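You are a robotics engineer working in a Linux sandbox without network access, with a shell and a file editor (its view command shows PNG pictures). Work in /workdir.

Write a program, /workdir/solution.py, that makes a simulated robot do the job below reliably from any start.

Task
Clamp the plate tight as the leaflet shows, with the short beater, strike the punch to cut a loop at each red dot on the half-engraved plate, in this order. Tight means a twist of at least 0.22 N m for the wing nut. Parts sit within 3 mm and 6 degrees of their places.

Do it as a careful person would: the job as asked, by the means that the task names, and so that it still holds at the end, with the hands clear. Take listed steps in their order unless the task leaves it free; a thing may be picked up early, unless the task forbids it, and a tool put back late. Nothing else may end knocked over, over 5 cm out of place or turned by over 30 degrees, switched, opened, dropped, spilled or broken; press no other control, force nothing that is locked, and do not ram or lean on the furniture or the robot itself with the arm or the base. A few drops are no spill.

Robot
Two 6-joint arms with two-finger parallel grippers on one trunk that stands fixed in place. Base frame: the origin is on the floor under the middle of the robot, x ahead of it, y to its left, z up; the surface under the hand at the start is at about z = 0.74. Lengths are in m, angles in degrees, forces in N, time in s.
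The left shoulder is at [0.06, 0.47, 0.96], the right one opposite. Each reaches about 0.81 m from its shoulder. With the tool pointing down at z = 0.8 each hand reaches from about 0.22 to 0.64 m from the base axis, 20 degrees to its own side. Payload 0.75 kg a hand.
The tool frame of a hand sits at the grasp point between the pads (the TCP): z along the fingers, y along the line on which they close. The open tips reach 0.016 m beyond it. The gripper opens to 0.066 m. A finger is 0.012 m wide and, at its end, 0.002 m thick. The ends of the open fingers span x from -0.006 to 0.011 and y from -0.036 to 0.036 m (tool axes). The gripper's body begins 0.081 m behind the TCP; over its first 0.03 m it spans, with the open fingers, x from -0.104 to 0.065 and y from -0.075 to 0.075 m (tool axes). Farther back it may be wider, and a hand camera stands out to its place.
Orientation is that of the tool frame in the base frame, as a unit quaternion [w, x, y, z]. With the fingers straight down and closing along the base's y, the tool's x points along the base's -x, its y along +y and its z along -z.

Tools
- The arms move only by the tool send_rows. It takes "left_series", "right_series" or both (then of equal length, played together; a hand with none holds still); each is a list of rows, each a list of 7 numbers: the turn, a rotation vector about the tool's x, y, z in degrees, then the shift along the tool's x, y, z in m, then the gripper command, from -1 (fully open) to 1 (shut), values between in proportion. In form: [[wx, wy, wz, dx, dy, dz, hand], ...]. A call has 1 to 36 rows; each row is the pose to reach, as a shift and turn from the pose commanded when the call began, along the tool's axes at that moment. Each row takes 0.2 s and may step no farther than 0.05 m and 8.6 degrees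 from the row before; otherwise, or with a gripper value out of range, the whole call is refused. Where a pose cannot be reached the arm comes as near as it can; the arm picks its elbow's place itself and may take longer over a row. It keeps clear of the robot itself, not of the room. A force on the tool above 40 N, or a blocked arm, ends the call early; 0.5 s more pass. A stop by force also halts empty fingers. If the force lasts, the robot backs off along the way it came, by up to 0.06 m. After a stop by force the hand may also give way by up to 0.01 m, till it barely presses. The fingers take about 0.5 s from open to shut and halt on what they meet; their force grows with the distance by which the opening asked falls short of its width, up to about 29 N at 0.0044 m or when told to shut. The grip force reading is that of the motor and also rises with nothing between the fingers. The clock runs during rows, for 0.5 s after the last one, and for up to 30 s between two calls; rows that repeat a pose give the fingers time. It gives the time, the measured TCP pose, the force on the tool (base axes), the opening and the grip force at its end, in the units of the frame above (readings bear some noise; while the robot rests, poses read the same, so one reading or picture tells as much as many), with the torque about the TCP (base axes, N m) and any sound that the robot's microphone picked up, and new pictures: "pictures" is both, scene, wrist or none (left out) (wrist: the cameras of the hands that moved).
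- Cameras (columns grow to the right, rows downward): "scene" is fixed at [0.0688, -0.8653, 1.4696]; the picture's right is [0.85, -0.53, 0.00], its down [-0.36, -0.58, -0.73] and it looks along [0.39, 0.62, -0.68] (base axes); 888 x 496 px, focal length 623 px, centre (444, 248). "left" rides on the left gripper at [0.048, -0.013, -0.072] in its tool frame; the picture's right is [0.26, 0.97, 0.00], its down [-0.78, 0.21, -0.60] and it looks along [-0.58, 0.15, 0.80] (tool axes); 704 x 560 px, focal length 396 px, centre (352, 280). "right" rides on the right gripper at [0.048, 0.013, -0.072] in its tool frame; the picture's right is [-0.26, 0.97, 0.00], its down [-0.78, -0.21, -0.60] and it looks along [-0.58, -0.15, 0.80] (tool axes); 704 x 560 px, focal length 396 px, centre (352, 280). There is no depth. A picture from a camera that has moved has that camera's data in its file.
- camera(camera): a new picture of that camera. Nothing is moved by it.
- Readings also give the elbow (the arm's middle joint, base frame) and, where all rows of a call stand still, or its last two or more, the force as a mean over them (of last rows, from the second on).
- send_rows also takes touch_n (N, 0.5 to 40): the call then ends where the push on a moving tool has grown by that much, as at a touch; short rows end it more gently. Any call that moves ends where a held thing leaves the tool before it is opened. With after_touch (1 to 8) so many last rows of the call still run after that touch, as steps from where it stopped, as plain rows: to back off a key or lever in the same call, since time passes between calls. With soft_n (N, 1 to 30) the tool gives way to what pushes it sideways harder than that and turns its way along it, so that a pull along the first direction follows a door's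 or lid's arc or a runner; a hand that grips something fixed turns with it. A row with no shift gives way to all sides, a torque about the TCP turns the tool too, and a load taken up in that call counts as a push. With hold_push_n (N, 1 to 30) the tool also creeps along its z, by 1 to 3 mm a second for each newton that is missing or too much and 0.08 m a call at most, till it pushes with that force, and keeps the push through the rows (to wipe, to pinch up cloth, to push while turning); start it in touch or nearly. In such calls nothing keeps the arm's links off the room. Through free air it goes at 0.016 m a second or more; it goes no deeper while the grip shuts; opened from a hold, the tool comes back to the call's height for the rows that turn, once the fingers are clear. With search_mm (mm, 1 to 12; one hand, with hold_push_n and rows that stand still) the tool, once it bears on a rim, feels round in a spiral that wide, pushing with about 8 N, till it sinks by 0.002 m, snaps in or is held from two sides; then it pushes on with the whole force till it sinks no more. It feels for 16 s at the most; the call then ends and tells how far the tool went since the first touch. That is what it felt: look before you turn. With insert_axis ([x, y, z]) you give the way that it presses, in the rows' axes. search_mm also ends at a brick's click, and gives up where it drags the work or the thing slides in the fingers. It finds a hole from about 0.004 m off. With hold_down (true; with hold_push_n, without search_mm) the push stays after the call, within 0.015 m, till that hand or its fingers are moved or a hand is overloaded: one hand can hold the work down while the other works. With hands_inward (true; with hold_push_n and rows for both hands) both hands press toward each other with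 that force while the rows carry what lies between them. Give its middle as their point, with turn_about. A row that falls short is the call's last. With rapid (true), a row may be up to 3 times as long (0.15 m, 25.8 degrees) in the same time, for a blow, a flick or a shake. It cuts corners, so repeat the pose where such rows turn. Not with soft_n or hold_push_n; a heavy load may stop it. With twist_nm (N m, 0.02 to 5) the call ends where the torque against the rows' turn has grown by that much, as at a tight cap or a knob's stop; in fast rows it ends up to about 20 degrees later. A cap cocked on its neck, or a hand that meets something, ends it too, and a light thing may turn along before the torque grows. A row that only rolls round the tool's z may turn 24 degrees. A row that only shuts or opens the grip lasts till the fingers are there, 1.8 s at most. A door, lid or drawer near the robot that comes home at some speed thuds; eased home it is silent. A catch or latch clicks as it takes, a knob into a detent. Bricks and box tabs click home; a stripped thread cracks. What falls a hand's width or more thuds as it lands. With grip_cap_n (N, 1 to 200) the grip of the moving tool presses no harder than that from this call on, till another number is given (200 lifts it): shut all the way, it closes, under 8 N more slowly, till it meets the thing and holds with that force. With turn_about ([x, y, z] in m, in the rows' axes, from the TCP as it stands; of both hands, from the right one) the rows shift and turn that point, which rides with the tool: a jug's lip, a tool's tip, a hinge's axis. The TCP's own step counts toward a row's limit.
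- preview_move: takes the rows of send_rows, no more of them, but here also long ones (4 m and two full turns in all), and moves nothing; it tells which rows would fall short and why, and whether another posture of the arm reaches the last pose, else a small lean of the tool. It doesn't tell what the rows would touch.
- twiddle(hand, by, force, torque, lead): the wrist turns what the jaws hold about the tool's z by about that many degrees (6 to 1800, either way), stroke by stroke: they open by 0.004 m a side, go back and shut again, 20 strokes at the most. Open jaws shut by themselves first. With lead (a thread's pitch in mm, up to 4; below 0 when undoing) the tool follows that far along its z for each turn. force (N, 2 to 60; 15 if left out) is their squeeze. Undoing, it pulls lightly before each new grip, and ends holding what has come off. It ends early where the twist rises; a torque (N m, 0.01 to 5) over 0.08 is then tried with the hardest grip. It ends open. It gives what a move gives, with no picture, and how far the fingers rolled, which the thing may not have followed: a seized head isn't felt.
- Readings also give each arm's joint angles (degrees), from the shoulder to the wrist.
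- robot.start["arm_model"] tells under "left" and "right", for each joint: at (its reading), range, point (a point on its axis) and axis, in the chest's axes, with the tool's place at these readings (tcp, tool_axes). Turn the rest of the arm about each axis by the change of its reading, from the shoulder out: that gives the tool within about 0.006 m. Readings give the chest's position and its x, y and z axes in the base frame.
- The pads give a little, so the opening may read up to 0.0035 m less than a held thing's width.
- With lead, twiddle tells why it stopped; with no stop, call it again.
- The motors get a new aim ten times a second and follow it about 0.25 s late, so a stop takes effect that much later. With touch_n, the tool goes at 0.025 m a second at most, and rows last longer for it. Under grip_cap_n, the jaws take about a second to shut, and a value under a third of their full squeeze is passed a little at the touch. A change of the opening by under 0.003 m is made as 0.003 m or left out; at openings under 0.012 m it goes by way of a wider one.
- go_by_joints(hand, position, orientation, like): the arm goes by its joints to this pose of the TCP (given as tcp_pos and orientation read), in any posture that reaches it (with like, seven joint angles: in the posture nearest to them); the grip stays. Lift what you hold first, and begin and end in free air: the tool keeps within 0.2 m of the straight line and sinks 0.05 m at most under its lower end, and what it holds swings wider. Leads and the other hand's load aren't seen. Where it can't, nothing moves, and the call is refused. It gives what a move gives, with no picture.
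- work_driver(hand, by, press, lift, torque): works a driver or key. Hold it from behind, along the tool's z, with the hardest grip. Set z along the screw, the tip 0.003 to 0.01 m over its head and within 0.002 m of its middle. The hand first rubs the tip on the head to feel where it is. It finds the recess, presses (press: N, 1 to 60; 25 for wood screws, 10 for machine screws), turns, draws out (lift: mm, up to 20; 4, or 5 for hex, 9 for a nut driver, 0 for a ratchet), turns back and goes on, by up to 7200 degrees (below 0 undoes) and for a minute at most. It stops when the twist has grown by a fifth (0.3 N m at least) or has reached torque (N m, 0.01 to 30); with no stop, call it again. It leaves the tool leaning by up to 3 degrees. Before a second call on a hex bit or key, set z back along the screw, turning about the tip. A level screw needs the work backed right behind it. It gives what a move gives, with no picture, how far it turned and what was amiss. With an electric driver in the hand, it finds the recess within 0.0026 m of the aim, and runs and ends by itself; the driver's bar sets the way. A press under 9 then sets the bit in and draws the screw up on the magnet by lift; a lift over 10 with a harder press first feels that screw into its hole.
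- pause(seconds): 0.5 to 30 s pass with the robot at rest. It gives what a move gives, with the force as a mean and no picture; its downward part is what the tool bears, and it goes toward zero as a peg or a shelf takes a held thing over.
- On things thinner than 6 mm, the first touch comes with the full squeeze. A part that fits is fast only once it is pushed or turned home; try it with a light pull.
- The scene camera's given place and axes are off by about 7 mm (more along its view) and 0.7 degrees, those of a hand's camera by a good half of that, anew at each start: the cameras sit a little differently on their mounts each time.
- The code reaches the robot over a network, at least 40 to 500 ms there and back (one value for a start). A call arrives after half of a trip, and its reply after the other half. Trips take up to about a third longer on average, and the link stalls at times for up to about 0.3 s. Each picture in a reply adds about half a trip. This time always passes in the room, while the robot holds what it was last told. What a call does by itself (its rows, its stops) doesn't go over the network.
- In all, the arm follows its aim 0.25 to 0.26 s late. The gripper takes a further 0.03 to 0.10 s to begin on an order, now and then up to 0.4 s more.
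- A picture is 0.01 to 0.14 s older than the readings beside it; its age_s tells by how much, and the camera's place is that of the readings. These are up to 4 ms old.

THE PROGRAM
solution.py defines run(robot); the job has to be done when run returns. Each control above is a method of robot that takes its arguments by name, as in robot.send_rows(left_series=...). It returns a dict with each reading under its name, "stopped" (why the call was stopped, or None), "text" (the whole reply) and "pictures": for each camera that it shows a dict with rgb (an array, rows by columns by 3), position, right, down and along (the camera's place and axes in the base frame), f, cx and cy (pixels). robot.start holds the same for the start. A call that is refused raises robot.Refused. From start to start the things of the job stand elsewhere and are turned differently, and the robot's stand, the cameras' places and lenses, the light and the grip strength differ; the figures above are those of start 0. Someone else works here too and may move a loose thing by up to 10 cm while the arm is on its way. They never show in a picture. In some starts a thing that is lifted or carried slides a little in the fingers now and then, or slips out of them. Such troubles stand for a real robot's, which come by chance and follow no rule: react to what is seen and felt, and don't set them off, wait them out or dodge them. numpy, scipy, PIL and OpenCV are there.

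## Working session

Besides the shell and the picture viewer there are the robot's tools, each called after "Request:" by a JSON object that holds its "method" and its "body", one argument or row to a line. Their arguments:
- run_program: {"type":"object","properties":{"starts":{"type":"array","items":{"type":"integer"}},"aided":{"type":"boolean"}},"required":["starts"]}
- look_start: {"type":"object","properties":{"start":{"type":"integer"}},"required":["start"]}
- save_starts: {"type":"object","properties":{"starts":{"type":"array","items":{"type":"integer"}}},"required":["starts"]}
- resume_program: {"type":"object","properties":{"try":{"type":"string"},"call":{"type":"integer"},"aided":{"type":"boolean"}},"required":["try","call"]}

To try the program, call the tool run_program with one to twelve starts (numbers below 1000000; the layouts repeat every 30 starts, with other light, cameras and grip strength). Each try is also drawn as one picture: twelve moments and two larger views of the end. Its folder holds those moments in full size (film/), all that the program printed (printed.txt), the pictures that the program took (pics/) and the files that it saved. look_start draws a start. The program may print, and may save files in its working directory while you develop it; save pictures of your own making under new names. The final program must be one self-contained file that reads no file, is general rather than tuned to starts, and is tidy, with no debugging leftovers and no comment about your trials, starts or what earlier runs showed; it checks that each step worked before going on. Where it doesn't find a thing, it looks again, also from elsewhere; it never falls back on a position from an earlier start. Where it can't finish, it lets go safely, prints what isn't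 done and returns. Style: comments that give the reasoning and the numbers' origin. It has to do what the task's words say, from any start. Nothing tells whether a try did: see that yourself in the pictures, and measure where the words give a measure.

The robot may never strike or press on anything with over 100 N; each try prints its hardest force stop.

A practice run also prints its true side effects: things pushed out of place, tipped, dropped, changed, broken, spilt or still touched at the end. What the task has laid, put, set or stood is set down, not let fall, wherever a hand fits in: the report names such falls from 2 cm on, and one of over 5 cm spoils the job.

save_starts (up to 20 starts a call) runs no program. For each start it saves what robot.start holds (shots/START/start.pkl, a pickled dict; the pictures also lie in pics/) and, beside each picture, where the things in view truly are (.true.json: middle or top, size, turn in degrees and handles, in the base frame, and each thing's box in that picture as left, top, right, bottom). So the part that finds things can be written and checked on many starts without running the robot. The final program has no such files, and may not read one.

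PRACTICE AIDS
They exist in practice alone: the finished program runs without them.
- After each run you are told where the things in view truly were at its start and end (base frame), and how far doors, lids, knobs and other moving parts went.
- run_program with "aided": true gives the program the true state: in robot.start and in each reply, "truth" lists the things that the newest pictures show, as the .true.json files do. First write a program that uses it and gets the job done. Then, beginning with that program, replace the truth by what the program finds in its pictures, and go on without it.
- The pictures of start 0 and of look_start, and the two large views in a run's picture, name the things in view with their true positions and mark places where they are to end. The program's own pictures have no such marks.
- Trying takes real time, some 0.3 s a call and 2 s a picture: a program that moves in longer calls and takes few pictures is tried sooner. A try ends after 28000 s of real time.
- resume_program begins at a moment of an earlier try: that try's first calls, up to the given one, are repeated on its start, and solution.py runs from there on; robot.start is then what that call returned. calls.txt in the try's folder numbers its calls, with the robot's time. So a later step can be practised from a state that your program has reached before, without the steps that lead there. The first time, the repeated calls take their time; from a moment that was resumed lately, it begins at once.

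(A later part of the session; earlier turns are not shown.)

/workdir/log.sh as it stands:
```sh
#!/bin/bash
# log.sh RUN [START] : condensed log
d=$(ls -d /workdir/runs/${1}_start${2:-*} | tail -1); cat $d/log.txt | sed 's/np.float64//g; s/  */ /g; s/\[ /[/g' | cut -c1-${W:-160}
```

```bash
cd /workdir; cat src/60_plan.py
```

```text
# ----------------------------------------------------------------------------------------------
# Planning. The far side of the block is at the very end of both arms' reach, so the way a part
# is taken decides whether it can be put there; where no grip suits both ends it is set down and
# taken anew.
# ----------------------------------------------------------------------------------------------

def disc(radius):
    return cv2.getStructuringElement(cv2.MORPH_ELLIPSE, (2 * radius + 1, 2 * radius + 1))


class Terrain:
    """The height of all that stands on the table, by the millimetre.

    What is above it can also be reached from straight above, so one test covers the way in too.
    """
    CORNER, SIZE = np.array([0.1, -0.85]), np.array([900, 1700])

    def __init__(self, things, aim=2):
        """`aim`: mm by which the hand may be off when it is lined up with care; else that is 7."""
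        height = np.full(self.SIZE, TABLE, np.float32)
        for shape, T in [(TRUNK, np.eye(4))] + things:
            for solid in shape.solids:
                cells = (apply(T, solid.corners)[:, :2] - self.CORNER) / MM
                low, high = (np.clip(c, 0, self.SIZE).astype(int) for c in (cells.min(0), cells.max(0) + 2))
                x, y = np.mgrid[low[0]:high[0], low[1]:high[1]] * MM + self.CORNER[:, None, None]
                top = solid.roof(T, x, y)
                if shape.hollow:
                    inside = np.hypot(x - T[0, 3], y - T[1, 3]) < shape.hollow[0] * MM
                    top[inside] = T[2, 3] + shape.hollow[1] * MM
                patch = height[low[0]:high[0], low[1]:high[1]]
                np.maximum(patch, top, out=patch)
        self.tight, self.wide = cv2.dilate(height, disc(aim)), cv2.dilate(height, disc(7))

    def gap(self, heights, T, points):
        """For each pose, how far the lowest of these points is above the ground under it."""
        gaps = []
        for first in range(0, len(T), 500):
            P = apply(T[first:first + 500].astype(np.float32), points.astype(np.float32))
            i, j = (np.clip((P[..., k] - self.CORNER[k]) / MM + 0.5, 0, self.SIZE[k] - 1).astype(int)
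                    for k in (0, 1))
            gaps.append((P[..., 2] - heights[i, j]).min(-1))
        return np.concatenate(gaps) if gaps else np.zeros(0)


FINGER_SKIN = cover(FINGER, 5 * MM)
BODY_SKIN = np.concatenate([cover(solid, 14 * MM) for solid in HAND_BODY])


def finger_points(*openings):
    return np.concatenate([apply(T, FINGER_SKIN) for opening in openings for T in both_fingers(opening)])


def pose_costs(side, T, terrain, openings, load, lift=0.04):
    """How awkward each tool pose is: about 0 with room all round, infinite if it cannot be had."""
    flat = T.reshape(-1, 4, 4)
    costs = np.full(len(flat), np.inf)
    # At full stretch a degree of shoulder or elbow is worth under a millimetre, which `posture` makes up for.
    spare = np.array([0, -1.3, 4, 0, 0, 0])
    room = joint_room(ik(side, flat) + spare)
    k = np.flatnonzero(room > 1.5)
    room = np.minimum(room[k], joint_room(ik(side, shift(lift * EZ) @ flat[k]) + spare) + 1)
    k, room = k[room > 1.5], room[room > 1.5]
    fingers = finger_points(*openings)
    corners = np.concatenate([solid.corners for solid in HAND_BODY])
    for heights, points, least in ((terrain.tight, corners, 2), (terrain.tight, fingers, 0.4),
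                                   (terrain.wide, BODY_SKIN, 2)):
        gap = terrain.gap(heights, flat[k], points)
        k, room, gap = (a[gap > least * MM] for a in (k, room, gap))
    costs[k] = (2 * np.exp(-room / 7) + np.exp(-gap / (6 * MM))
                + 0.8 * (terrain.gap(terrain.wide, flat[k], fingers) < 0)
                + (2.5 * np.maximum(0.5 - lifting_reserve(side, ik(side, flat[k]), load), 0)) ** 2)
    return costs.reshape(T.shape[:-2])


def pinch(point, yaw, pitch, depth):
    """Tool pose that has `point` (mm) between the pads, `depth` mm beyond the TCP."""
    return shift(np.array(point) * MM) @ pointing(yaw, pitch) @ shift(-PAD_X, 0, -depth * MM)


def settling(shape, lean=0, rest=np.eye(4)):
    """A part that is put down leaning about x rocks on its lowest edge into a rest: both poses."""
    put, settled = resting(shape, turn(0, lean) @ rest), resting(shape, rest)
    edge = shape.corners[apply(put, shape.corners)[:, 2] < 0.1 * MM].mean(0)
    return put, shift(apply(put - settled, edge[None])[0] * [1, 1, 0]) @ settled


class Kind:
    """How a sort of part is handled.

    `grips`: (tool pose in the part's frame, cost); `width`: what the fingers span in them;
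    `alike`: turns that leave it looking the same; `rests`: the ways to put it on the table;
    `play`: mm and degrees by which it may sit off the grip, along and about the tool's axes.
    """

    def __init__(self, name, shape, mass, width, grips, alike, rests=None, play=((3, 1, 3), (2, 6, 2))):
        self.name, self.shape, self.mass, self.width = name, shape, mass, width * MM
        self.grips, self.grip_costs = (np.array(column) for column in zip(*grips))
        self.alike, self.rests = np.reshape(alike, (-1, 4, 4)), rests or [settling(shape)]
        self.play, self.held_shape = play, shape
        self.wide = min(self.width + 14 * MM, MAX_OPENING)      # opening on the way to it
        self.loose = self.width + 5 * MM                        # opening that lets it go
        self.exact = True

    def rough(self, pose, roll, opening):
        """Grips for a part that no hand can take squarely: the open fingers straddle it askew,
        and turn it as they shut. That is good enough to bring it nearer."""
        foot = shift(*apply(pose, self.shape.middle[None])[0, :2], apply(pose, self.shape.corners)[:, 2].min())
        lying = inv(foot) @ pose
        outward = heading(pos(pose) - SHOULDER[nearest_side(pos(pose))])
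        yaw, pitch, along, aside, z = np.array(list(itertools.product(
            outward + np.arange(-90, 90, 5), PITCHES[4:], range(-15, 6, 5), range(-8, 9, 4), (5, 6.5, 9, 10.5)))).T
        grips = (turn(2, yaw) @ shift(along * MM, aside * MM, z * MM) @ pointing(0, pitch) @ turn(2, roll)
                 @ shift(-PAD_X, 0, -15 * MM))
        square = np.unique((lying @ self.alike[:, None] @ self.grips)[..., :3, 1].reshape(-1, 3).round(2), axis=0)
        askew = np.degrees(np.arccos(np.minimum(abs(square @ grips[:, :3, 1].T).max(0), 1)))
        grips = inv(lying) @ grips
        costs = steep(pitch) + (askew / 45) ** 2 + (along / 12) ** 2 + abs(aside) / 12 + (z - 5) / 3
        # The part has to lie between the middles of the pads.
        skin = np.concatenate([cover(solid, 5 * MM) for solid in self.shape.solids])
        between = abs(apply(inv(grips), skin)[..., ::2] - (PAD_X, 6 * MM)).max(-1) < 6 * MM
        keep = between.sum(1) >= 4
        rough = Kind(self.name, self.shape, self.mass, 8, zip(grips[keep], costs[keep]), np.eye(4), [(lying, lying)])
        rough.wide, rough.loose, rough.exact = opening, MAX_OPENING, False
        return rough


SMALL_PARTS = ("post", "strap", "nut")
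ROUND = turn(2, np.arange(0, 360, 7.5))
HALF_TURN = turn(2, [0, 180])
PITCHES = (-40, -30, -20, -10, 0, 10, 20, 30, 38, 44, 48, 52, 56, 60)


def steep(pitch):
    """A steep hand is the stiffest. Tipped backward, its camera looks straight down and misses the foot."""
    return (pitch / 55) ** 2 + np.maximum(-pitch, 0) / 25


KINDS = {kind.name: kind for kind in (
    Kind("anvil", ANVIL, 0.28, 50, [(pinch((0, 0, z), 0, p, 10), steep(p) + (z - 13) / 4)
                                    for p in PITCHES for z in (13, 14.5, 16)], ROUND),
    Kind("ring", RING, 0.1, 17.5, [(pinch((0, 63.2, 12.5), yaw, p, 11), 3 * steep(p))
                                   for p in PITCHES[1:] for yaw in (0, 180)], ROUND),
    Kind("plate", PLATE, 0.35, 4, [(turn(2, a) @ shift(0, 82 * MM, 20 * MM) @ turn(0, -lean) @ pinch((0, 0, 0), yaw, p, 8),
                                    3 * steep(p) + abs(lean - 12) / 15)
                                   for a in range(0, 360, 6) for p in (-20, 0, 20) for yaw in (0, 180)
                                   for lean in (4, 12)], np.eye(4),
         play=((0.7, 0.7, 0.05), (0.1, 0.1, 1))),   # only a short arc of its rim is seen in the hand
    Kind("post", POST, 0.08, 18, [(pinch((0, 0, z), 0, p, d), steep(p) + (z - 27) / 20 + (d - 6) / 12)
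                                  for p in PITCHES for z, d in ((27, 6), (33, 9), (36, 12))],
         [ROUND, about(POST.middle, turn(0, 180)) @ ROUND]),
    Kind("strap", STRAP, 0.05, 18, [(pinch((x, 0, z), 0, p, 11), steep(p) + (x / 25) ** 2 + (z - 7) / 5)
                                    for p in PITCHES for x in (-26, -18, -9, 0, 9, 18) for z in (7, 8.5)], HALF_TURN),
    Kind("nut", NUT, 0.03, 41, [(pinch((0, 0, 18), 90, p, d), (d - 7) / 8)
                                for p in range(-180, 180, 5) for d in (7, 13, 15)], HALF_TURN,
         [settling(NUT, a) for a in (0, 20, -20, 28, -28)] + 2 * [settling(NUT, 0, turn(0, 110))]),
)}
# A strap that stands on its edge is taken by its upper 6 mm and let go leaning; from 34 degrees on it falls flat.
STRAP_ON_EDGE = Kind("strap", STRAP, 0.05, 12,
                     [(shift(STRAP.middle) @ turn(0, -90) @ pinch((x, 0, 6), yaw, p, 13), steep(p) + (x / 25) ** 2)
                      for p in PITCHES for x in (-18, -9, 0, 9, 18) for yaw in (0, 180)], HALF_TURN,
                     [settling(STRAP, 45)])
STRAP_ON_EDGE.loose = 28 * MM                   # the lower finger has to get out from under it


class Station:
    """A place where a part is taken or put: for each arm and grip, the best way to hold it there."""

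    def __init__(self, kind, poses, terrain, openings, slack=None):
        """`poses`: the part's poses that will do; `slack`: what each costs beyond the rest."""
        self.poses = (np.reshape(poses, (-1, 1, 4, 4)) @ kind.alike).reshape(-1, 4, 4)
        tools = self.poses[None] @ kind.grips[:, None]
        costs = np.array([pose_costs(side, tools, terrain, openings, kind.mass) for side in SIDES])
        costs += 0.5 * (angle_between(tools[..., :3, 2], -EZ) / 55) ** 2
        if slack is not None:
            costs += np.repeat(slack, len(kind.alike))
        self.choice, self.costs = costs.argmin(-1), costs.min(-1)
        self.least = (self.costs + kind.grip_costs).min()
        self.settle = None                      # on the table: how the part moves once it is let go


class Move:
    """One arm takes a part at one pose and puts it at another, in one grip."""

    def __init__(self, kind, first, second):
        costs = first.costs + second.costs + kind.grip_costs
        best = np.unravel_index(np.argmin(costs), costs.shape)
        self.cost, self.side, self.grip = costs[best], SIDES[best[0]], kind.grips[best[1]]
        self.start, self.end = first.poses[first.choice[best]], second.poses[second.choice[best]]
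        self.kind, self.settle = kind, second.settle


def parking_stations(kind, terrain, block, rng):
    """Random free patches of the table, each as a place to put a part and a place to take it from."""
    room = int(kind.shape.radius / MM) + 16     # a finger still fits beside its neighbours
    patch = disc(room) > 0
    for _ in range(20000):
        spot = rng.uniform((worktop(block)[0, 0] + room * MM, -0.48), (0.6, 0.45))
        if rng.random() < 0.4:
            spot[1] = rng.normal(0, 0.12)       # both arms reach the middle
        i, j = ((spot - terrain.CORNER) / MM).astype(int)
        heights = terrain.tight[i - room:i + room + 1, j - room:j + room + 1]
        if heights.shape == patch.shape and heights[patch].max() < TABLE + MM:
            site = shift(*spot, TABLE) @ turn(2, rng.uniform(0, 360))
            put, settled = site @ np.array(kind.rests[rng.integers(len(kind.rests))])
            station = Station(kind, put, terrain, (kind.width, kind.loose))
            station.settle, station.settled = settled @ inv(put), settled
            if np.isfinite(station.least):
                yield station


REGRASP = 2.5                                   # cost of setting a part down on the way


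def plan_move(kind, start, goal, terrain, block, rng):
    """The first move of the cheapest chain that brings a part from one station to another."""
    best = Move(kind, start, goal)
    cost, stops = best.cost, []
    for put in parking_stations(kind, terrain, block, rng):
        if cost < start.least + goal.least + REGRASP + 0.03 * len(stops) or len(stops) >= 250:
            break
        put.again = Station(kind, put.settled, terrain, (kind.width, kind.wide))
        put.reach, put.rest = Move(kind, start, put), Move(kind, put.again, goal).cost + REGRASP
        chains = [(put, put.rest)]
        for other in stops:
            chains += [(a, (a.again.costs + b.costs + kind.grip_costs).min() + REGRASP + b.rest)
                       for a, b in ((put, other), (other, put))]
        for first, rest in chains:
            if first.reach.cost + rest < cost:
                best, cost = first.reach, first.reach.cost + rest
        stops.append(put)
    best.total, best.searched = cost, len(stops)
    return best if np.isfinite(cost) else None


def plan_fetch(kind, pose, terrain, with_part, block, rng):
    """A move that brings a part to a patch where a hand has it easy; in a rough grip if need be."""
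    # The wider the fingers, the surer a rough grip; but the block or the leaflet may leave no room for them.
    # Rolled a little, the hand lifts one side of its body over the block's edge.
    ways = (kind.rough(pose, roll, opening * MM) for roll in (0, 22, -22) for opening in (66, 52, 42, 34))
    # A nut on its side is too low for that; its wings slip under the fingers.
    askew = kind.name in SMALL_PARTS and not (kind.name == "nut" and pose[2, 2] < 0.9)
    for way in itertools.chain([kind], ways if askew else ()):
        start = Station(way, pose, terrain if way.exact else with_part, (way.width, way.wide)[not way.exact:])
        if start.least < (4 if way.exact else np.inf):
            break
    else:
        return None
    if not way.exact:                           # only the best few grips are tried at the patches
        keep = np.argsort((start.costs + way.grip_costs).min(0))[:12]
        way.grips, way.grip_costs = way.grips[keep], way.grip_costs[keep]
        start = Station(way, pose, with_part, (way.wide,))
    moves = []
    for put in itertools.islice(parking_stations(way, terrain, block, rng), 80):
        move = Move(way, start, put)
        reach = np.linalg.norm((pos(move.end) - SHOULDER[move.side])[:2])
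        move.cost += (3 * np.linalg.norm(pos(move.end) - pos(pose)) + 20 * max(reach - 0.5, 0)
                      + abs(heading((move.end @ inv(pose))[:3, 0])) / 200)
        moves.append(move)
    best = min(moves, key=lambda move: move.cost, default=None)
    return best if best and np.isfinite(best.cost) else None


RAKE_OPENING = 6 * MM                           # a narrow gap between the fingers keeps the part in the middle


def plan_rake(kind, pose, terrain, block, rng):
    """For a part that no grip suits: a way to sweep it nearer, or out from behind the block, with the
    fingers as low as they can go. Random sweeps are tried, and then more and more like the best."""
    corners, fingers = apply(pose, kind.shape.corners), finger_points(RAKE_OPENING)
    top, alone = corners[:, 2].max(), Terrain([(kind.shape, pose)], 0)
    crest = corners[corners[:, 2] > top - 6 * MM].mean(0)

    def judge(side, tries):
        veer, swing, pitch, roll, back, aside, length = tries.T
        # Frames under the crest, with x along the way that the part is to go.
        frames = shift(*crest[:2], TABLE) @ turn(2, heading(SHOULDER[side] - crest) + veer)
        tools = frames @ shift(-back, aside, 0) @ pointing(180 + swing - veer, pitch) @ turn(2, roll) @ shift(-FINGER_END)
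        k = np.flatnonzero(joint_room(ik(side, shift(5 * MM * EZ) @ tools)) > -3)
        frames, ways = frames[k], length[k, None] * frames[k, :3, 0]
        path = shift(np.linspace(0, ways, 5)) @ tools[k]
        # The fingers pass 1.5 mm over all else, but may press on the part with 2 mm of overtravel.
        room = [terrain.gap(terrain.tight, T, fingers) - 1.5 * MM for T in path]
        path = shift(0, 0, -np.min(room + [alone.gap(alone.tight, path[0], fingers) + 2 * MM], 0)) @ path
        # The fingers have to come down below the crest on both sides of its line.
        x, y, z = np.moveaxis(apply(inv(frames) @ path[0], fingers[fingers[:, 2] > -20 * MM]), -1, 0)
        bites = [np.where(abs(y - line) < 3 * MM, top - TABLE - z, 0) for line in (5 * MM, -5 * MM)]
        bite = np.minimum(*np.max(bites, -1))
        idle = -np.where(np.maximum(*bites) > 0, x, -1).max(-1) - 8 * MM
        # A finger's tapering side pushes the part ahead as well, by about 0.4 of the way, till it is past the tip.
        ahead, drift = unit(path[0, :, :3, 2] * [1, 1, 0]), 0.4 * abs(np.sin(np.radians(swing - veer)))[k]
        past = ((pos(path[0] @ shift(FINGER_END)) - crest) * ahead).sum(-1)
        travel = np.minimum(length[k] - np.maximum(idle, 0), np.maximum(past, 0) / (drift + 0.05))
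        moves = travel[:, None] * (frames[:, :3, 0] + drift[:, None] * ahead)
        places = crest + np.array([0 * moves, moves])
        remote = (np.linalg.norm(places - SHOULDER[side], axis=-1)
                  - 0.5 * np.minimum(np.linalg.norm(places - pos(block), axis=-1), 0.23))
        gain = remote[0] - remote[1]
        # The part needs bare table to move on.
        free = np.min([terrain.gap(terrain.tight, shift(s * moves + MM * EZ) @ pose, kind.shape.corners[::3])
                       for s in (0.33, 0.66, 1)], 0) > 0
        good = np.flatnonzero((bite > 0) & (idle < 0.02) & free)
        costs = (pose_costs(side, path[:, good], terrain, (RAKE_OPENING,), 0, 0.02).max(0, initial=0)
                 + (5 * np.exp(-bite / (7 * MM)) + 4 * np.exp(-gain / 0.03) + (roll[k] / 100) ** 2 + 3 * length[k])[good])
        return [SimpleNamespace(cost=cost, side=side, recipe=tries[k[i]], tool=path[0, i], way=ways[i], move=moves[i],
                                bite=bite[i], gain=gain[i])
                for i, cost in zip(good, costs) if np.isfinite(cost)]

    low, high = np.array([(-100, -40, 15, -75, 0, -0.025, 0.03), (100, 40, 60, 75, 0.035, 0.025, 0.09)])
    best = [sweep for side in SIDES for sweep in judge(side, rng.uniform(low, high, (20000, 7)))]
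    for spread in (0.12, 0.08, 0.05, 0.03, 0.02, 0.01):
        best = sorted(best, key=lambda sweep: sweep.cost)[:12]
        best += [sweep for old in best
                 for sweep in judge(old.side, np.clip(rng.normal(old.recipe, spread * (high - low), (100, 7)), low, high))]
    useful = [sweep for sweep in best if sweep.bite > 4 * MM and sweep.gain > 0.015]
    return min(useful, key=lambda sweep: sweep.cost, default=None)
```

```bash
cd /workdir; W=170 ./log.sh 083 174 | awk '/STATE p2/{f=1} f' | head -70; cat src/40_arm.py
```

```text
[218 471s] STATE p2 at call 218
[218 471s] plan post right False 1.11 8.127 39 29 30
[221 505s] take post m0.71/121 [-1. -0. 1.2] #28
[224 510s] line_up 1 1.171 1.118
[225 511s] descend 0 -0.08482 -0.07571 2.193 6.504
[226 513s] at [0.39 -0.93 0.09] [1.19 0.77 -0.22] 16.853868
[227 515s] width 0.0168
[228 517s] lifted post 9.691 9.212 [2.9 1.57] [1.5 0.4 -6.2]
[230 524s] held post m0.90/115 #29
[232 528s] line_up 1 1.18 1.076
[240 538s] descend 7 0.1783 -1.333 0.5148 1.052
[241 540s] down 0.5615
[244 546s] plan post left True 4.517 4.517 0 48 48
[247 561s] take post m0.81/141 [-0.4 -0.6 1.1] #30
[249 564s] line_up 0 1.114 0.1341
[251 567s] descend 1 0.2571 -0.159 2.335 5.403
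[252 568s] at [0.05 -0.46 0.38] [2.73 -0.16 -1.67] 25.632858
[254 571s] line_up 1 1.042 0.5597
[257 575s] descend 2 0.5 -0.1599 2.57 9.2
[258 577s] at [-0.13 0.82 -0.23] [-1.03 0.73 -0.08] 25.632858
[259 578s] width 0.0168
[260 580s] lifted post 7.522 7.213 [2.29 0.1 ] [6.9 -4.3 -5.9]
[266 598s] line_up 2 0.689 0.8742
[266 598s] align post m0.82/102 m0.72/123 [-0.17 0.08 -0.59] [27.86 0.28 29.29] #31
[275 615s] line_up 7 7.553 1.373
[275 615s] align post m0.55/75 m0.41/68 [-0.17 0.08 -0.59] [8.7 1.12 40.78] #32
[280 623s] line_up 3 0.5335 0.84
[280 623s] align post m0.70/89 m0.82/114 [0.36 -0.19 0.39] [20.05 0.04 37.68] #33
[289 638s] line_up 7 11.22 1.552
[289 638s] align post m0.69/93 m0.77/125 [0.2 -0.44 -0.05] [20.32 -0.16 37.11] #34
[290 639s] descend 0 0.986 0.9163 2.037 -3.737
[291 640s] press 9.524 6.7 [4.4 -4.8 1. ] [1.81 0.73]
[292 644s] press 3.199 6.7 [-7.1 8.5 0.4] [-1.58 1.31]
[293 645s] press 1.091 2.8 [9.2 -10.7 -1.8] [-1.14 0.43]
[293 645s] seat 1.091 [9.2 -10.7 -1.8]
[297 652s] inspect post m0.68/37 m0.87/116 [0.79 0.51 1.06 1.05 2.28 0.01] #35
[297 652s] met post [-0.12 0.2 -1.64] 5.452 -9.866
[301 677s] find post 0 [(1.0)] [666.01 -13.73 748.82] [-1. -0. -0.]
[305 706s] find post 0 [(0.61)] [510.37 -48.93 801.91] [-1. 0. 0.]
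[305 706s] fetch post False right 1.407 [0.51 -0.05 0.8 ] [0.42 -0.19 0.75]
[308 730s] take post m0.00/0 [-2.8 6.6 -0.1] #36
[308 730s] TROUBLE the post is not where it was
[315 744s] find post 0 [(0.71)] [568.52 89.22 801.91] [-1. 0. 0.]
[315 744s] fetch post False left 1.162 [0.57 0.09 0.8 ] [0.5 0.24 0.75]
[318 765s] take post m0.00/0 [0. 0. 0.] #37
[318 765s] TROUBLE the post is not where it was
[325 779s] find post 0 [(0.92)] [675.28 -15.31 748.75] [-1. 0. -0.]
[329 806s] find post 0 [(0.53)] [529.53 -45.36 801.12] [-1. 0. -0.]
[335 838s] find post 1 [(0.49)] [519.39 94.2 792.59] [0. -0. 1.]
[335 838s] plan post left True 4.522 4.522 0 48 48
[337 853s] take post m0.16/134 [0.2 -2. 1.5] #38
[337 853s] TROUBLE the post is not where it was
[344 868s] find post 0 [(0.92)] [681.06 -9.69 748.77] [-1. 0. -0.]
[348 896s] find post 0 [(1.0)] [665.98 -15.45 748.8 ] [-1. 0. -0.]
[352 928s] find post 0 [(0.63)] [510.75 -49.7 801.25] [-1. -0. 0.]
[352 928s] fetch post False right 1.378 [0.51 -0.05 0.8 ] [0.45 -0.19 0.75]
[355 951s] take post m0.00/0 [-2. 8.3 0.1] #39
[355 951s] TROUBLE the post is not where it was
[362 966s] find post 0 [(0.62)] [571.23 82.83 801.76] [-1. -0. 0.]
[362 966s] fetch post False left 1.485 [0.57 0.08 0.8 ] [0.5 0.24 0.75]
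[365 988s] take post m0.00/0 [-0.9 -2.2 0. ] #40
[365 988s] TROUBLE the post is not where it was
[372 1002s] find post 0 [(0.83)] [672.76 -14.18 748.81] [-1. -0. -0.]
[376 1034s] find post 0 [(0.53)] [528.15 -43.19 800.94] [-1. -0. -0.]
[382 1068s] find post 1 [(0.7)] [520.34 94.82 792.45] [-0. 0. 1.]
[382 1068s] plan post left True 4.523 4.523 0 47 48
[384 1084s] take post m0.14/132 [-0.4 -5.7 0.3] #41
[384 1084s] TROUBLE the post is not where it was
[391 1100s] find post 0 [(0.86)] [681.25 -9.86 748.8 ] [-1. 0. -0.]
[391 1100s] GIVE UP a post could not be brought into its place


# ----------------------------------------------------------------------------------------------
# Moving an arm. Plans are in true joint angles; the motors read these less the calibrated
# offsets, and are commanded that much further as their friction will hold them back.
# ----------------------------------------------------------------------------------------------

SHOULDER_JOINT = np.array([0, 1.0, 0, 0, 0, 0])


def quaternion_pose(p, q):
    T = shift(p)
    T[:3, :3] = Rotation.from_quat([*q[1:], q[0]]).as_matrix()
    return T


class Arm:
    def __init__(self, robot, side):
        self.robot, self.side = robot, side
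        self.offsets = np.zeros(6)
        self.hold, self.load = None, 0.0        # what is in the hand, and its mass in kg
        self.grip = -1.0
        self.learned = np.zeros((2, 6))         # lag beyond the model, going up and going down
        self.read(robot.start)
        picture = robot.start["pictures"][side]
        camera = shift(picture["position"])
        axes = np.array([picture[k] for k in ("right", "down", "along")]).T
        camera[:3, :3] = Rotation.from_matrix(axes).as_matrix()
        self.nominal_mount = inv(self.reported) @ camera
        self.mount = self.nominal_mount.copy()
        self.rebase(self.reported, self.motors)

    def rebase(self, command, command_q, adrift=True):
        self.command, self.command_q = command, command_q.copy()
        self.aim = self.q                       # the posture that the command is meant to give
        self.way = np.zeros(6)                  # the way each joint last went
        self.adrift = adrift                    # whether the robot's own command may differ from this one

    # -- readings --

    def read(self, reply):
        self.reply, s = reply, self.side
        self.reported = quaternion_pose(reply[s + "_tcp_pos"], reply[s + "_orientation"])
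        self.opening, self.force = reply[s + "_gripper_width"], np.array(reply[s + "_ft_force"])
        self.twist = self.reported[:3, 2] @ reply[s + "_ft_torque"]     # N m about the fingers' axis
        # The angles are rounded to 0.1 degrees, which is 1 mm at the tool; the pose refines them.
        q = np.delete(reply[s + "_joint angles"], 2) * JOINT_SIGN[s]
        T = fk(s, q)
        miss = np.r_[pos(self.reported) - pos(T), untwist(self.reported @ inv(T))[3:]]
        weight = 1 / np.array([1e-4] * 3 + [1e-3] * 3)
        J = jacobian(s, q) * weight[:, None]
        self.motors = q + np.linalg.solve(J.T @ J + np.eye(6) / 0.05 ** 2, J.T @ (miss * weight))

    @property
    def q(self):
        return self.motors + self.offsets

    @property
    def tool(self):
        return fk(self.side, self.q)

    def look(self):
        """A picture with the arm at rest."""
        self.view = View(self, self.send([self.command], pictures="wrist")["pictures"][self.side])
        return self.view

    # -- commands --

    def call(self, control, **arguments):
        try:
            self.read(control(**arguments))
        except self.robot.Refused as refusal:
            self.adrift = True
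            raise Stopped(str(refusal)) from refusal
        if self.reply["stopped"]:
            # After a stop the robot takes a measured pose as its command.
            self.rebase(self.reported, self.motors)
            raise (Lost if "left the tool" in self.reply["stopped"] else Stopped)(self.reply["stopped"])

    def neutral(self, q):
        """The command under which the joints stay at a posture, with their friction to spare both ways."""
        return q - self.offsets - (self.lag(q, np.ones(6)) + self.lag(q, -np.ones(6))) / 2

    def anchor(self, q):
        """Goes to a posture by an absolute command. Rows count from the robot's last command, which it
        changes without saying to what after a stop or at the end of its reach."""
        command_q = self.neutral(q)
        T = fk(self.side, command_q)
        x, y, z, w = Rotation.from_matrix(T[:3, :3]).as_quat().tolist()
        like = np.insert(q * JOINT_SIGN[self.side], 2, 0).tolist()
        self.call(self.robot.go_by_joints, hand=self.side, position=pos(T).tolist(), orientation=[w, x, y, z], like=like)
        self.rebase(T, command_q, False)

    def send(self, poses, **options):
        """Commands these poses, one a row, in as many calls as it takes."""
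        for first in range(0, len(poses), 36):
            batch = poses[first:first + 36]
            steps = untwist(inv(self.command) @ np.array(batch))
            rows = np.c_[np.degrees(steps[:, 3:]), steps[:, :3], np.full(len(batch), self.grip)]
            self.call(self.robot.send_rows, **{self.side + "_series": rows.tolist()}, **options)
            self.command = batch[-1]
        return self.reply

    def lag(self, q, way):
        """Degrees by which each motor comes to rest off its command, going one way or the other.

        Measured in slow moves through free air; it grows with the torque that a joint bears.
        """
        g = gravity_torque(self.side, q, self.load)
        up = [-0.13, 0.085 * g[1] - 0.4, -0.15, 0.5 * g[3] - 0.15, 0.5 * g[4] - 0.1, -0.1]
        down = [0.15, 0.24 * g[1] + 0.6, 0.15 * g[2], 0.5 * g[3] + 0.15, 0.5 * g[4] + 0.28, 0.1]
        return np.where(way > 0, up + self.learned[0], down + self.learned[1])

    def rows(self, first, last, rapid=False):
        """Poses from one command to the next. A row may step 0.05 m and 8.6 degrees, or 24 if it only
        rolls; a rapid one thrice that."""
        span = untwist(inv(fk(self.side, first)) @ fk(self.side, last))
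        most = 8.2 if (last - first)[:5].any() else 23
        share = max(np.linalg.norm(span[:3]) / 0.047, np.degrees(np.linalg.norm(span[3:])) / most)
        return list(fk(self.side, np.linspace(first, last, int(share / (3 if rapid else 1)) + 2)[1:]))

    def drive(self, q, path, speed, hold=1, **options):
        """Commands the way from posture q through others, at so many metres a row at the most."""
        command_q, way, poses = self.command_q, self.way, [self.command]
        for goal in path:
            change = goal - q
            moves = abs(change) > 0.03          # a third of an encoder step
            way = np.where(moves, np.sign(change), way)
            span = np.linalg.norm(pos(fk(self.side, q)) - pos(fk(self.side, goal)))
            rows, share = np.ceil(max(span / speed, abs(change).max() / speed / 400, 1)), 0.0
            while share < 0.999:
                step = 1 / rows
                if change[1] < -0.03 and not options.get("rapid"):
                    # A shoulder that is asked to lift faster than it can trips the force stop.
                    step = min(step, max(2 * lifting_reserve(self.side, q + change * share, self.load), 0.6) / -change[1])
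                share = min(share + step, 1)
                via = q + change * share
                aim = np.where(moves, via - self.offsets - self.lag(via, way), command_q)
                poses += self.rows(command_q, aim, options.get("rapid"))
                command_q = aim
            q = np.where(moves, goal, q)
        self.send(poses[1:] + poses[-1:] * hold, **options)
        self.command_q, self.way, self.aim = command_q, way, q

    def follow(self, path, speed=0.04, **options):
        """Moves through postures in free air."""
        if self.adrift:
            with contextlib.suppress(Stopped):
                before = self.q
                self.anchor(self.q)
                dbg("anchor", self.q - before)
        leg = path[-1] - ([self.q] + list(path))[-2]
        self.drive(self.q, path, speed, **options)
        self.adrift = np.linalg.norm(pos(self.tool - fk(self.side, self.aim))) > 12 * MM
        if self.adrift: dbg("ADRIFT", self.side, speed, self.q - self.aim, self.q.round())
        # Only slow last legs show the friction; fast ones overshoot.
        if speed <= 0.015 and not self.adrift:
            miss = np.clip(self.q - self.aim, -0.5, 0.5) * (abs(leg) > 0.4) * 0.35
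            self.learned = np.clip(self.learned + [miss * (self.way > 0), miss * (self.way < 0)], -0.8, 0.8)

    def ease(self, path, speed=0.004, **options):
        """Slow moves in or near contact. They go on from the last aim and not from the readings,
        so the soft joints give way to what the hand meets."""
        self.drive(self.aim, path, speed, **options)

    def relax(self):
        """Takes the strain off whatever the hand touches: the joints are told to stay where they are."""
        q, command_q = self.q, self.neutral(self.q)
        self.send(self.rows(self.command_q, command_q))
        self.command_q, self.aim, self.way = command_q, q, np.zeros(6)

    def stir(self, radius):
        """Draws a small circle with waist and wrist, while shoulder and elbow keep their push. The more
        level the hand, the flatter the circle, since the wrist would only bob it up and down."""
        share = np.array([0.3, 0, 0, 1, 1, 0])
        slopes = jacobian(self.side, self.aim)[:3] * share * [[1], [1], [0.7]]
        steer = share[:, None] * np.linalg.pinv(np.r_[slopes, 0.2 * MM * np.eye(6)])[:, :2]
        middle = self.aim
        self.ease([middle + steer @ polar(radius, a) for a in range(0, 361, 45)] + [middle], 0.01)

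    def dipped(self, q, depth):
        """The posture in which the shoulder alone has taken the tool down by so much."""
        return q + SHOULDER_JOINT * depth / -jacobian(self.side, q)[2, 1]

    def descend(self, landing, beyond=0.0, speed=0.003):
        """Comes down to a posture by the shoulder, and is told to go `beyond` it. Small steps first
        take up the friction, which varies by several millimetres; the rest is then followed exactly."""
        start, drop = self.tool[2, 3], self.tool[2, 3] - fk(self.side, landing)[2, 3]
        # The first step starts from the present command, or half a degree short of where the shoulder should give.
        expected = self.lag(self.q, np.ones(6))[1]
        spare = (self.motors - self.command_q)[1] - expected if self.way[1] > 0 else 0.5
        self.aim = self.q - SHOULDER_JOINT * spare
        for _ in range(8):
            self.ease([self.dipped(self.aim, 2.5 * MM)], speed)
            if start - self.tool[2, 3] > MM:
                break
        dbg("descend", _, spare, (self.q - self.aim)[1], (start - self.tool[2, 3]) * 1e3, drop * 1e3)
        self.ease([self.dipped(self.aim, max(drop - start + self.tool[2, 3], 0) + beyond)], speed)
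        short = drop - start + self.tool[2, 3]
        if short > 1.5 * MM and not beyond:
            self.ease([self.dipped(self.aim, min(short, 6 * MM))], speed)

    def line_up(self, T, height, point=np.zeros(3), tolerance=0.6 * MM):
        """Gets ready to come down onto a pose by the shoulder alone; gives the posture down there.

        The shoulder moves smoothly, but the other joints stick and then jump by half a degree,
        some 2 mm at the tool. So they are set beforehand: the wrist is drawn back and brought up
        again till the shoulder's arc takes `point` (tool frame) through its place.
        """
        ideal = posture(self.side, T, self.q, point)
        change = self.dipped(ideal, -height) - self.q
        change *= abs(change) > [0.3, 0.15, 0.7, 2, 2, 2]
        if change.any():
            self.follow([self.q + change], 0.01)

        def askew(q):
            return np.degrees(np.linalg.norm(untwist(fk(self.side, q) @ inv(fk(self.side, ideal)))[3:]))

        for attempt in range(8):
            landing = posture(self.side, T, self.q, point, keep=(0, 2, 3, 4, 5))
            miss = np.linalg.norm(pos((fk(self.side, landing) - T) @ shift(point)))
            better = posture(self.side, T, self.q, point, keep=(0, 2))
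            if askew(better) > 2.5:             # the wrist of a level hand cannot make up for the elbow
                better = posture(self.side, T, self.q, point, keep=(0,))
            change = self.dipped(better, -height) - self.q
            if attempt == 7 or (miss < tolerance * (1 + attempt / 6) and (askew(landing) < 1.2 or abs(change[2:]).max() < 1)):
                dbg("line_up", attempt, miss * 1e3, askew(landing))
                return landing
            moves = abs(change) > [1, 0, 0.1, 0.1, 0.1, 0.4]
            # The shoulder joins in only where the hand would otherwise end up too low.
            moves[1] = change[1] < self.dipped(self.q, -height / 2)[1] - self.q[1]
            self.follow([self.q + (change - [0, 0.5, 0.8, 1.1, 1.1, 1.1]) * moves, self.q + change * moves], 0.008)

    def line(self, start, end, step=0.015, **how):
        """Postures along a straight line between two tool poses, without the first."""
        span = np.r_[pos(end) - pos(start), untwist(end @ inv(start))[3:]]
        n = int(max(np.linalg.norm(span[:3]) / step, np.degrees(np.linalg.norm(span[3:])) / 10)) + 1
        path = [self.q]
        for k in range(1, n + 1):
            path.append(posture(self.side, about(pos(start), twist(span * k / n)) @ start, path[-1], **how))
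        return path[1:]

    def rise(self, height, speed=0.012):
        self.follow(self.line(self.tool, shift(height * EZ) @ self.tool, 0.01), speed)

    def open_to(self, opening):
        """Sets the fingers' opening for the moves that follow."""
        self.grip = float(np.clip(1 - 2 * opening / MAX_OPENING, -1, 1))

    def set_grip(self, opening, **options):
        """Opens or shuts the fingers with the arm at rest."""
        self.open_to(opening)
        self.send([self.command] * 3, **options)
```

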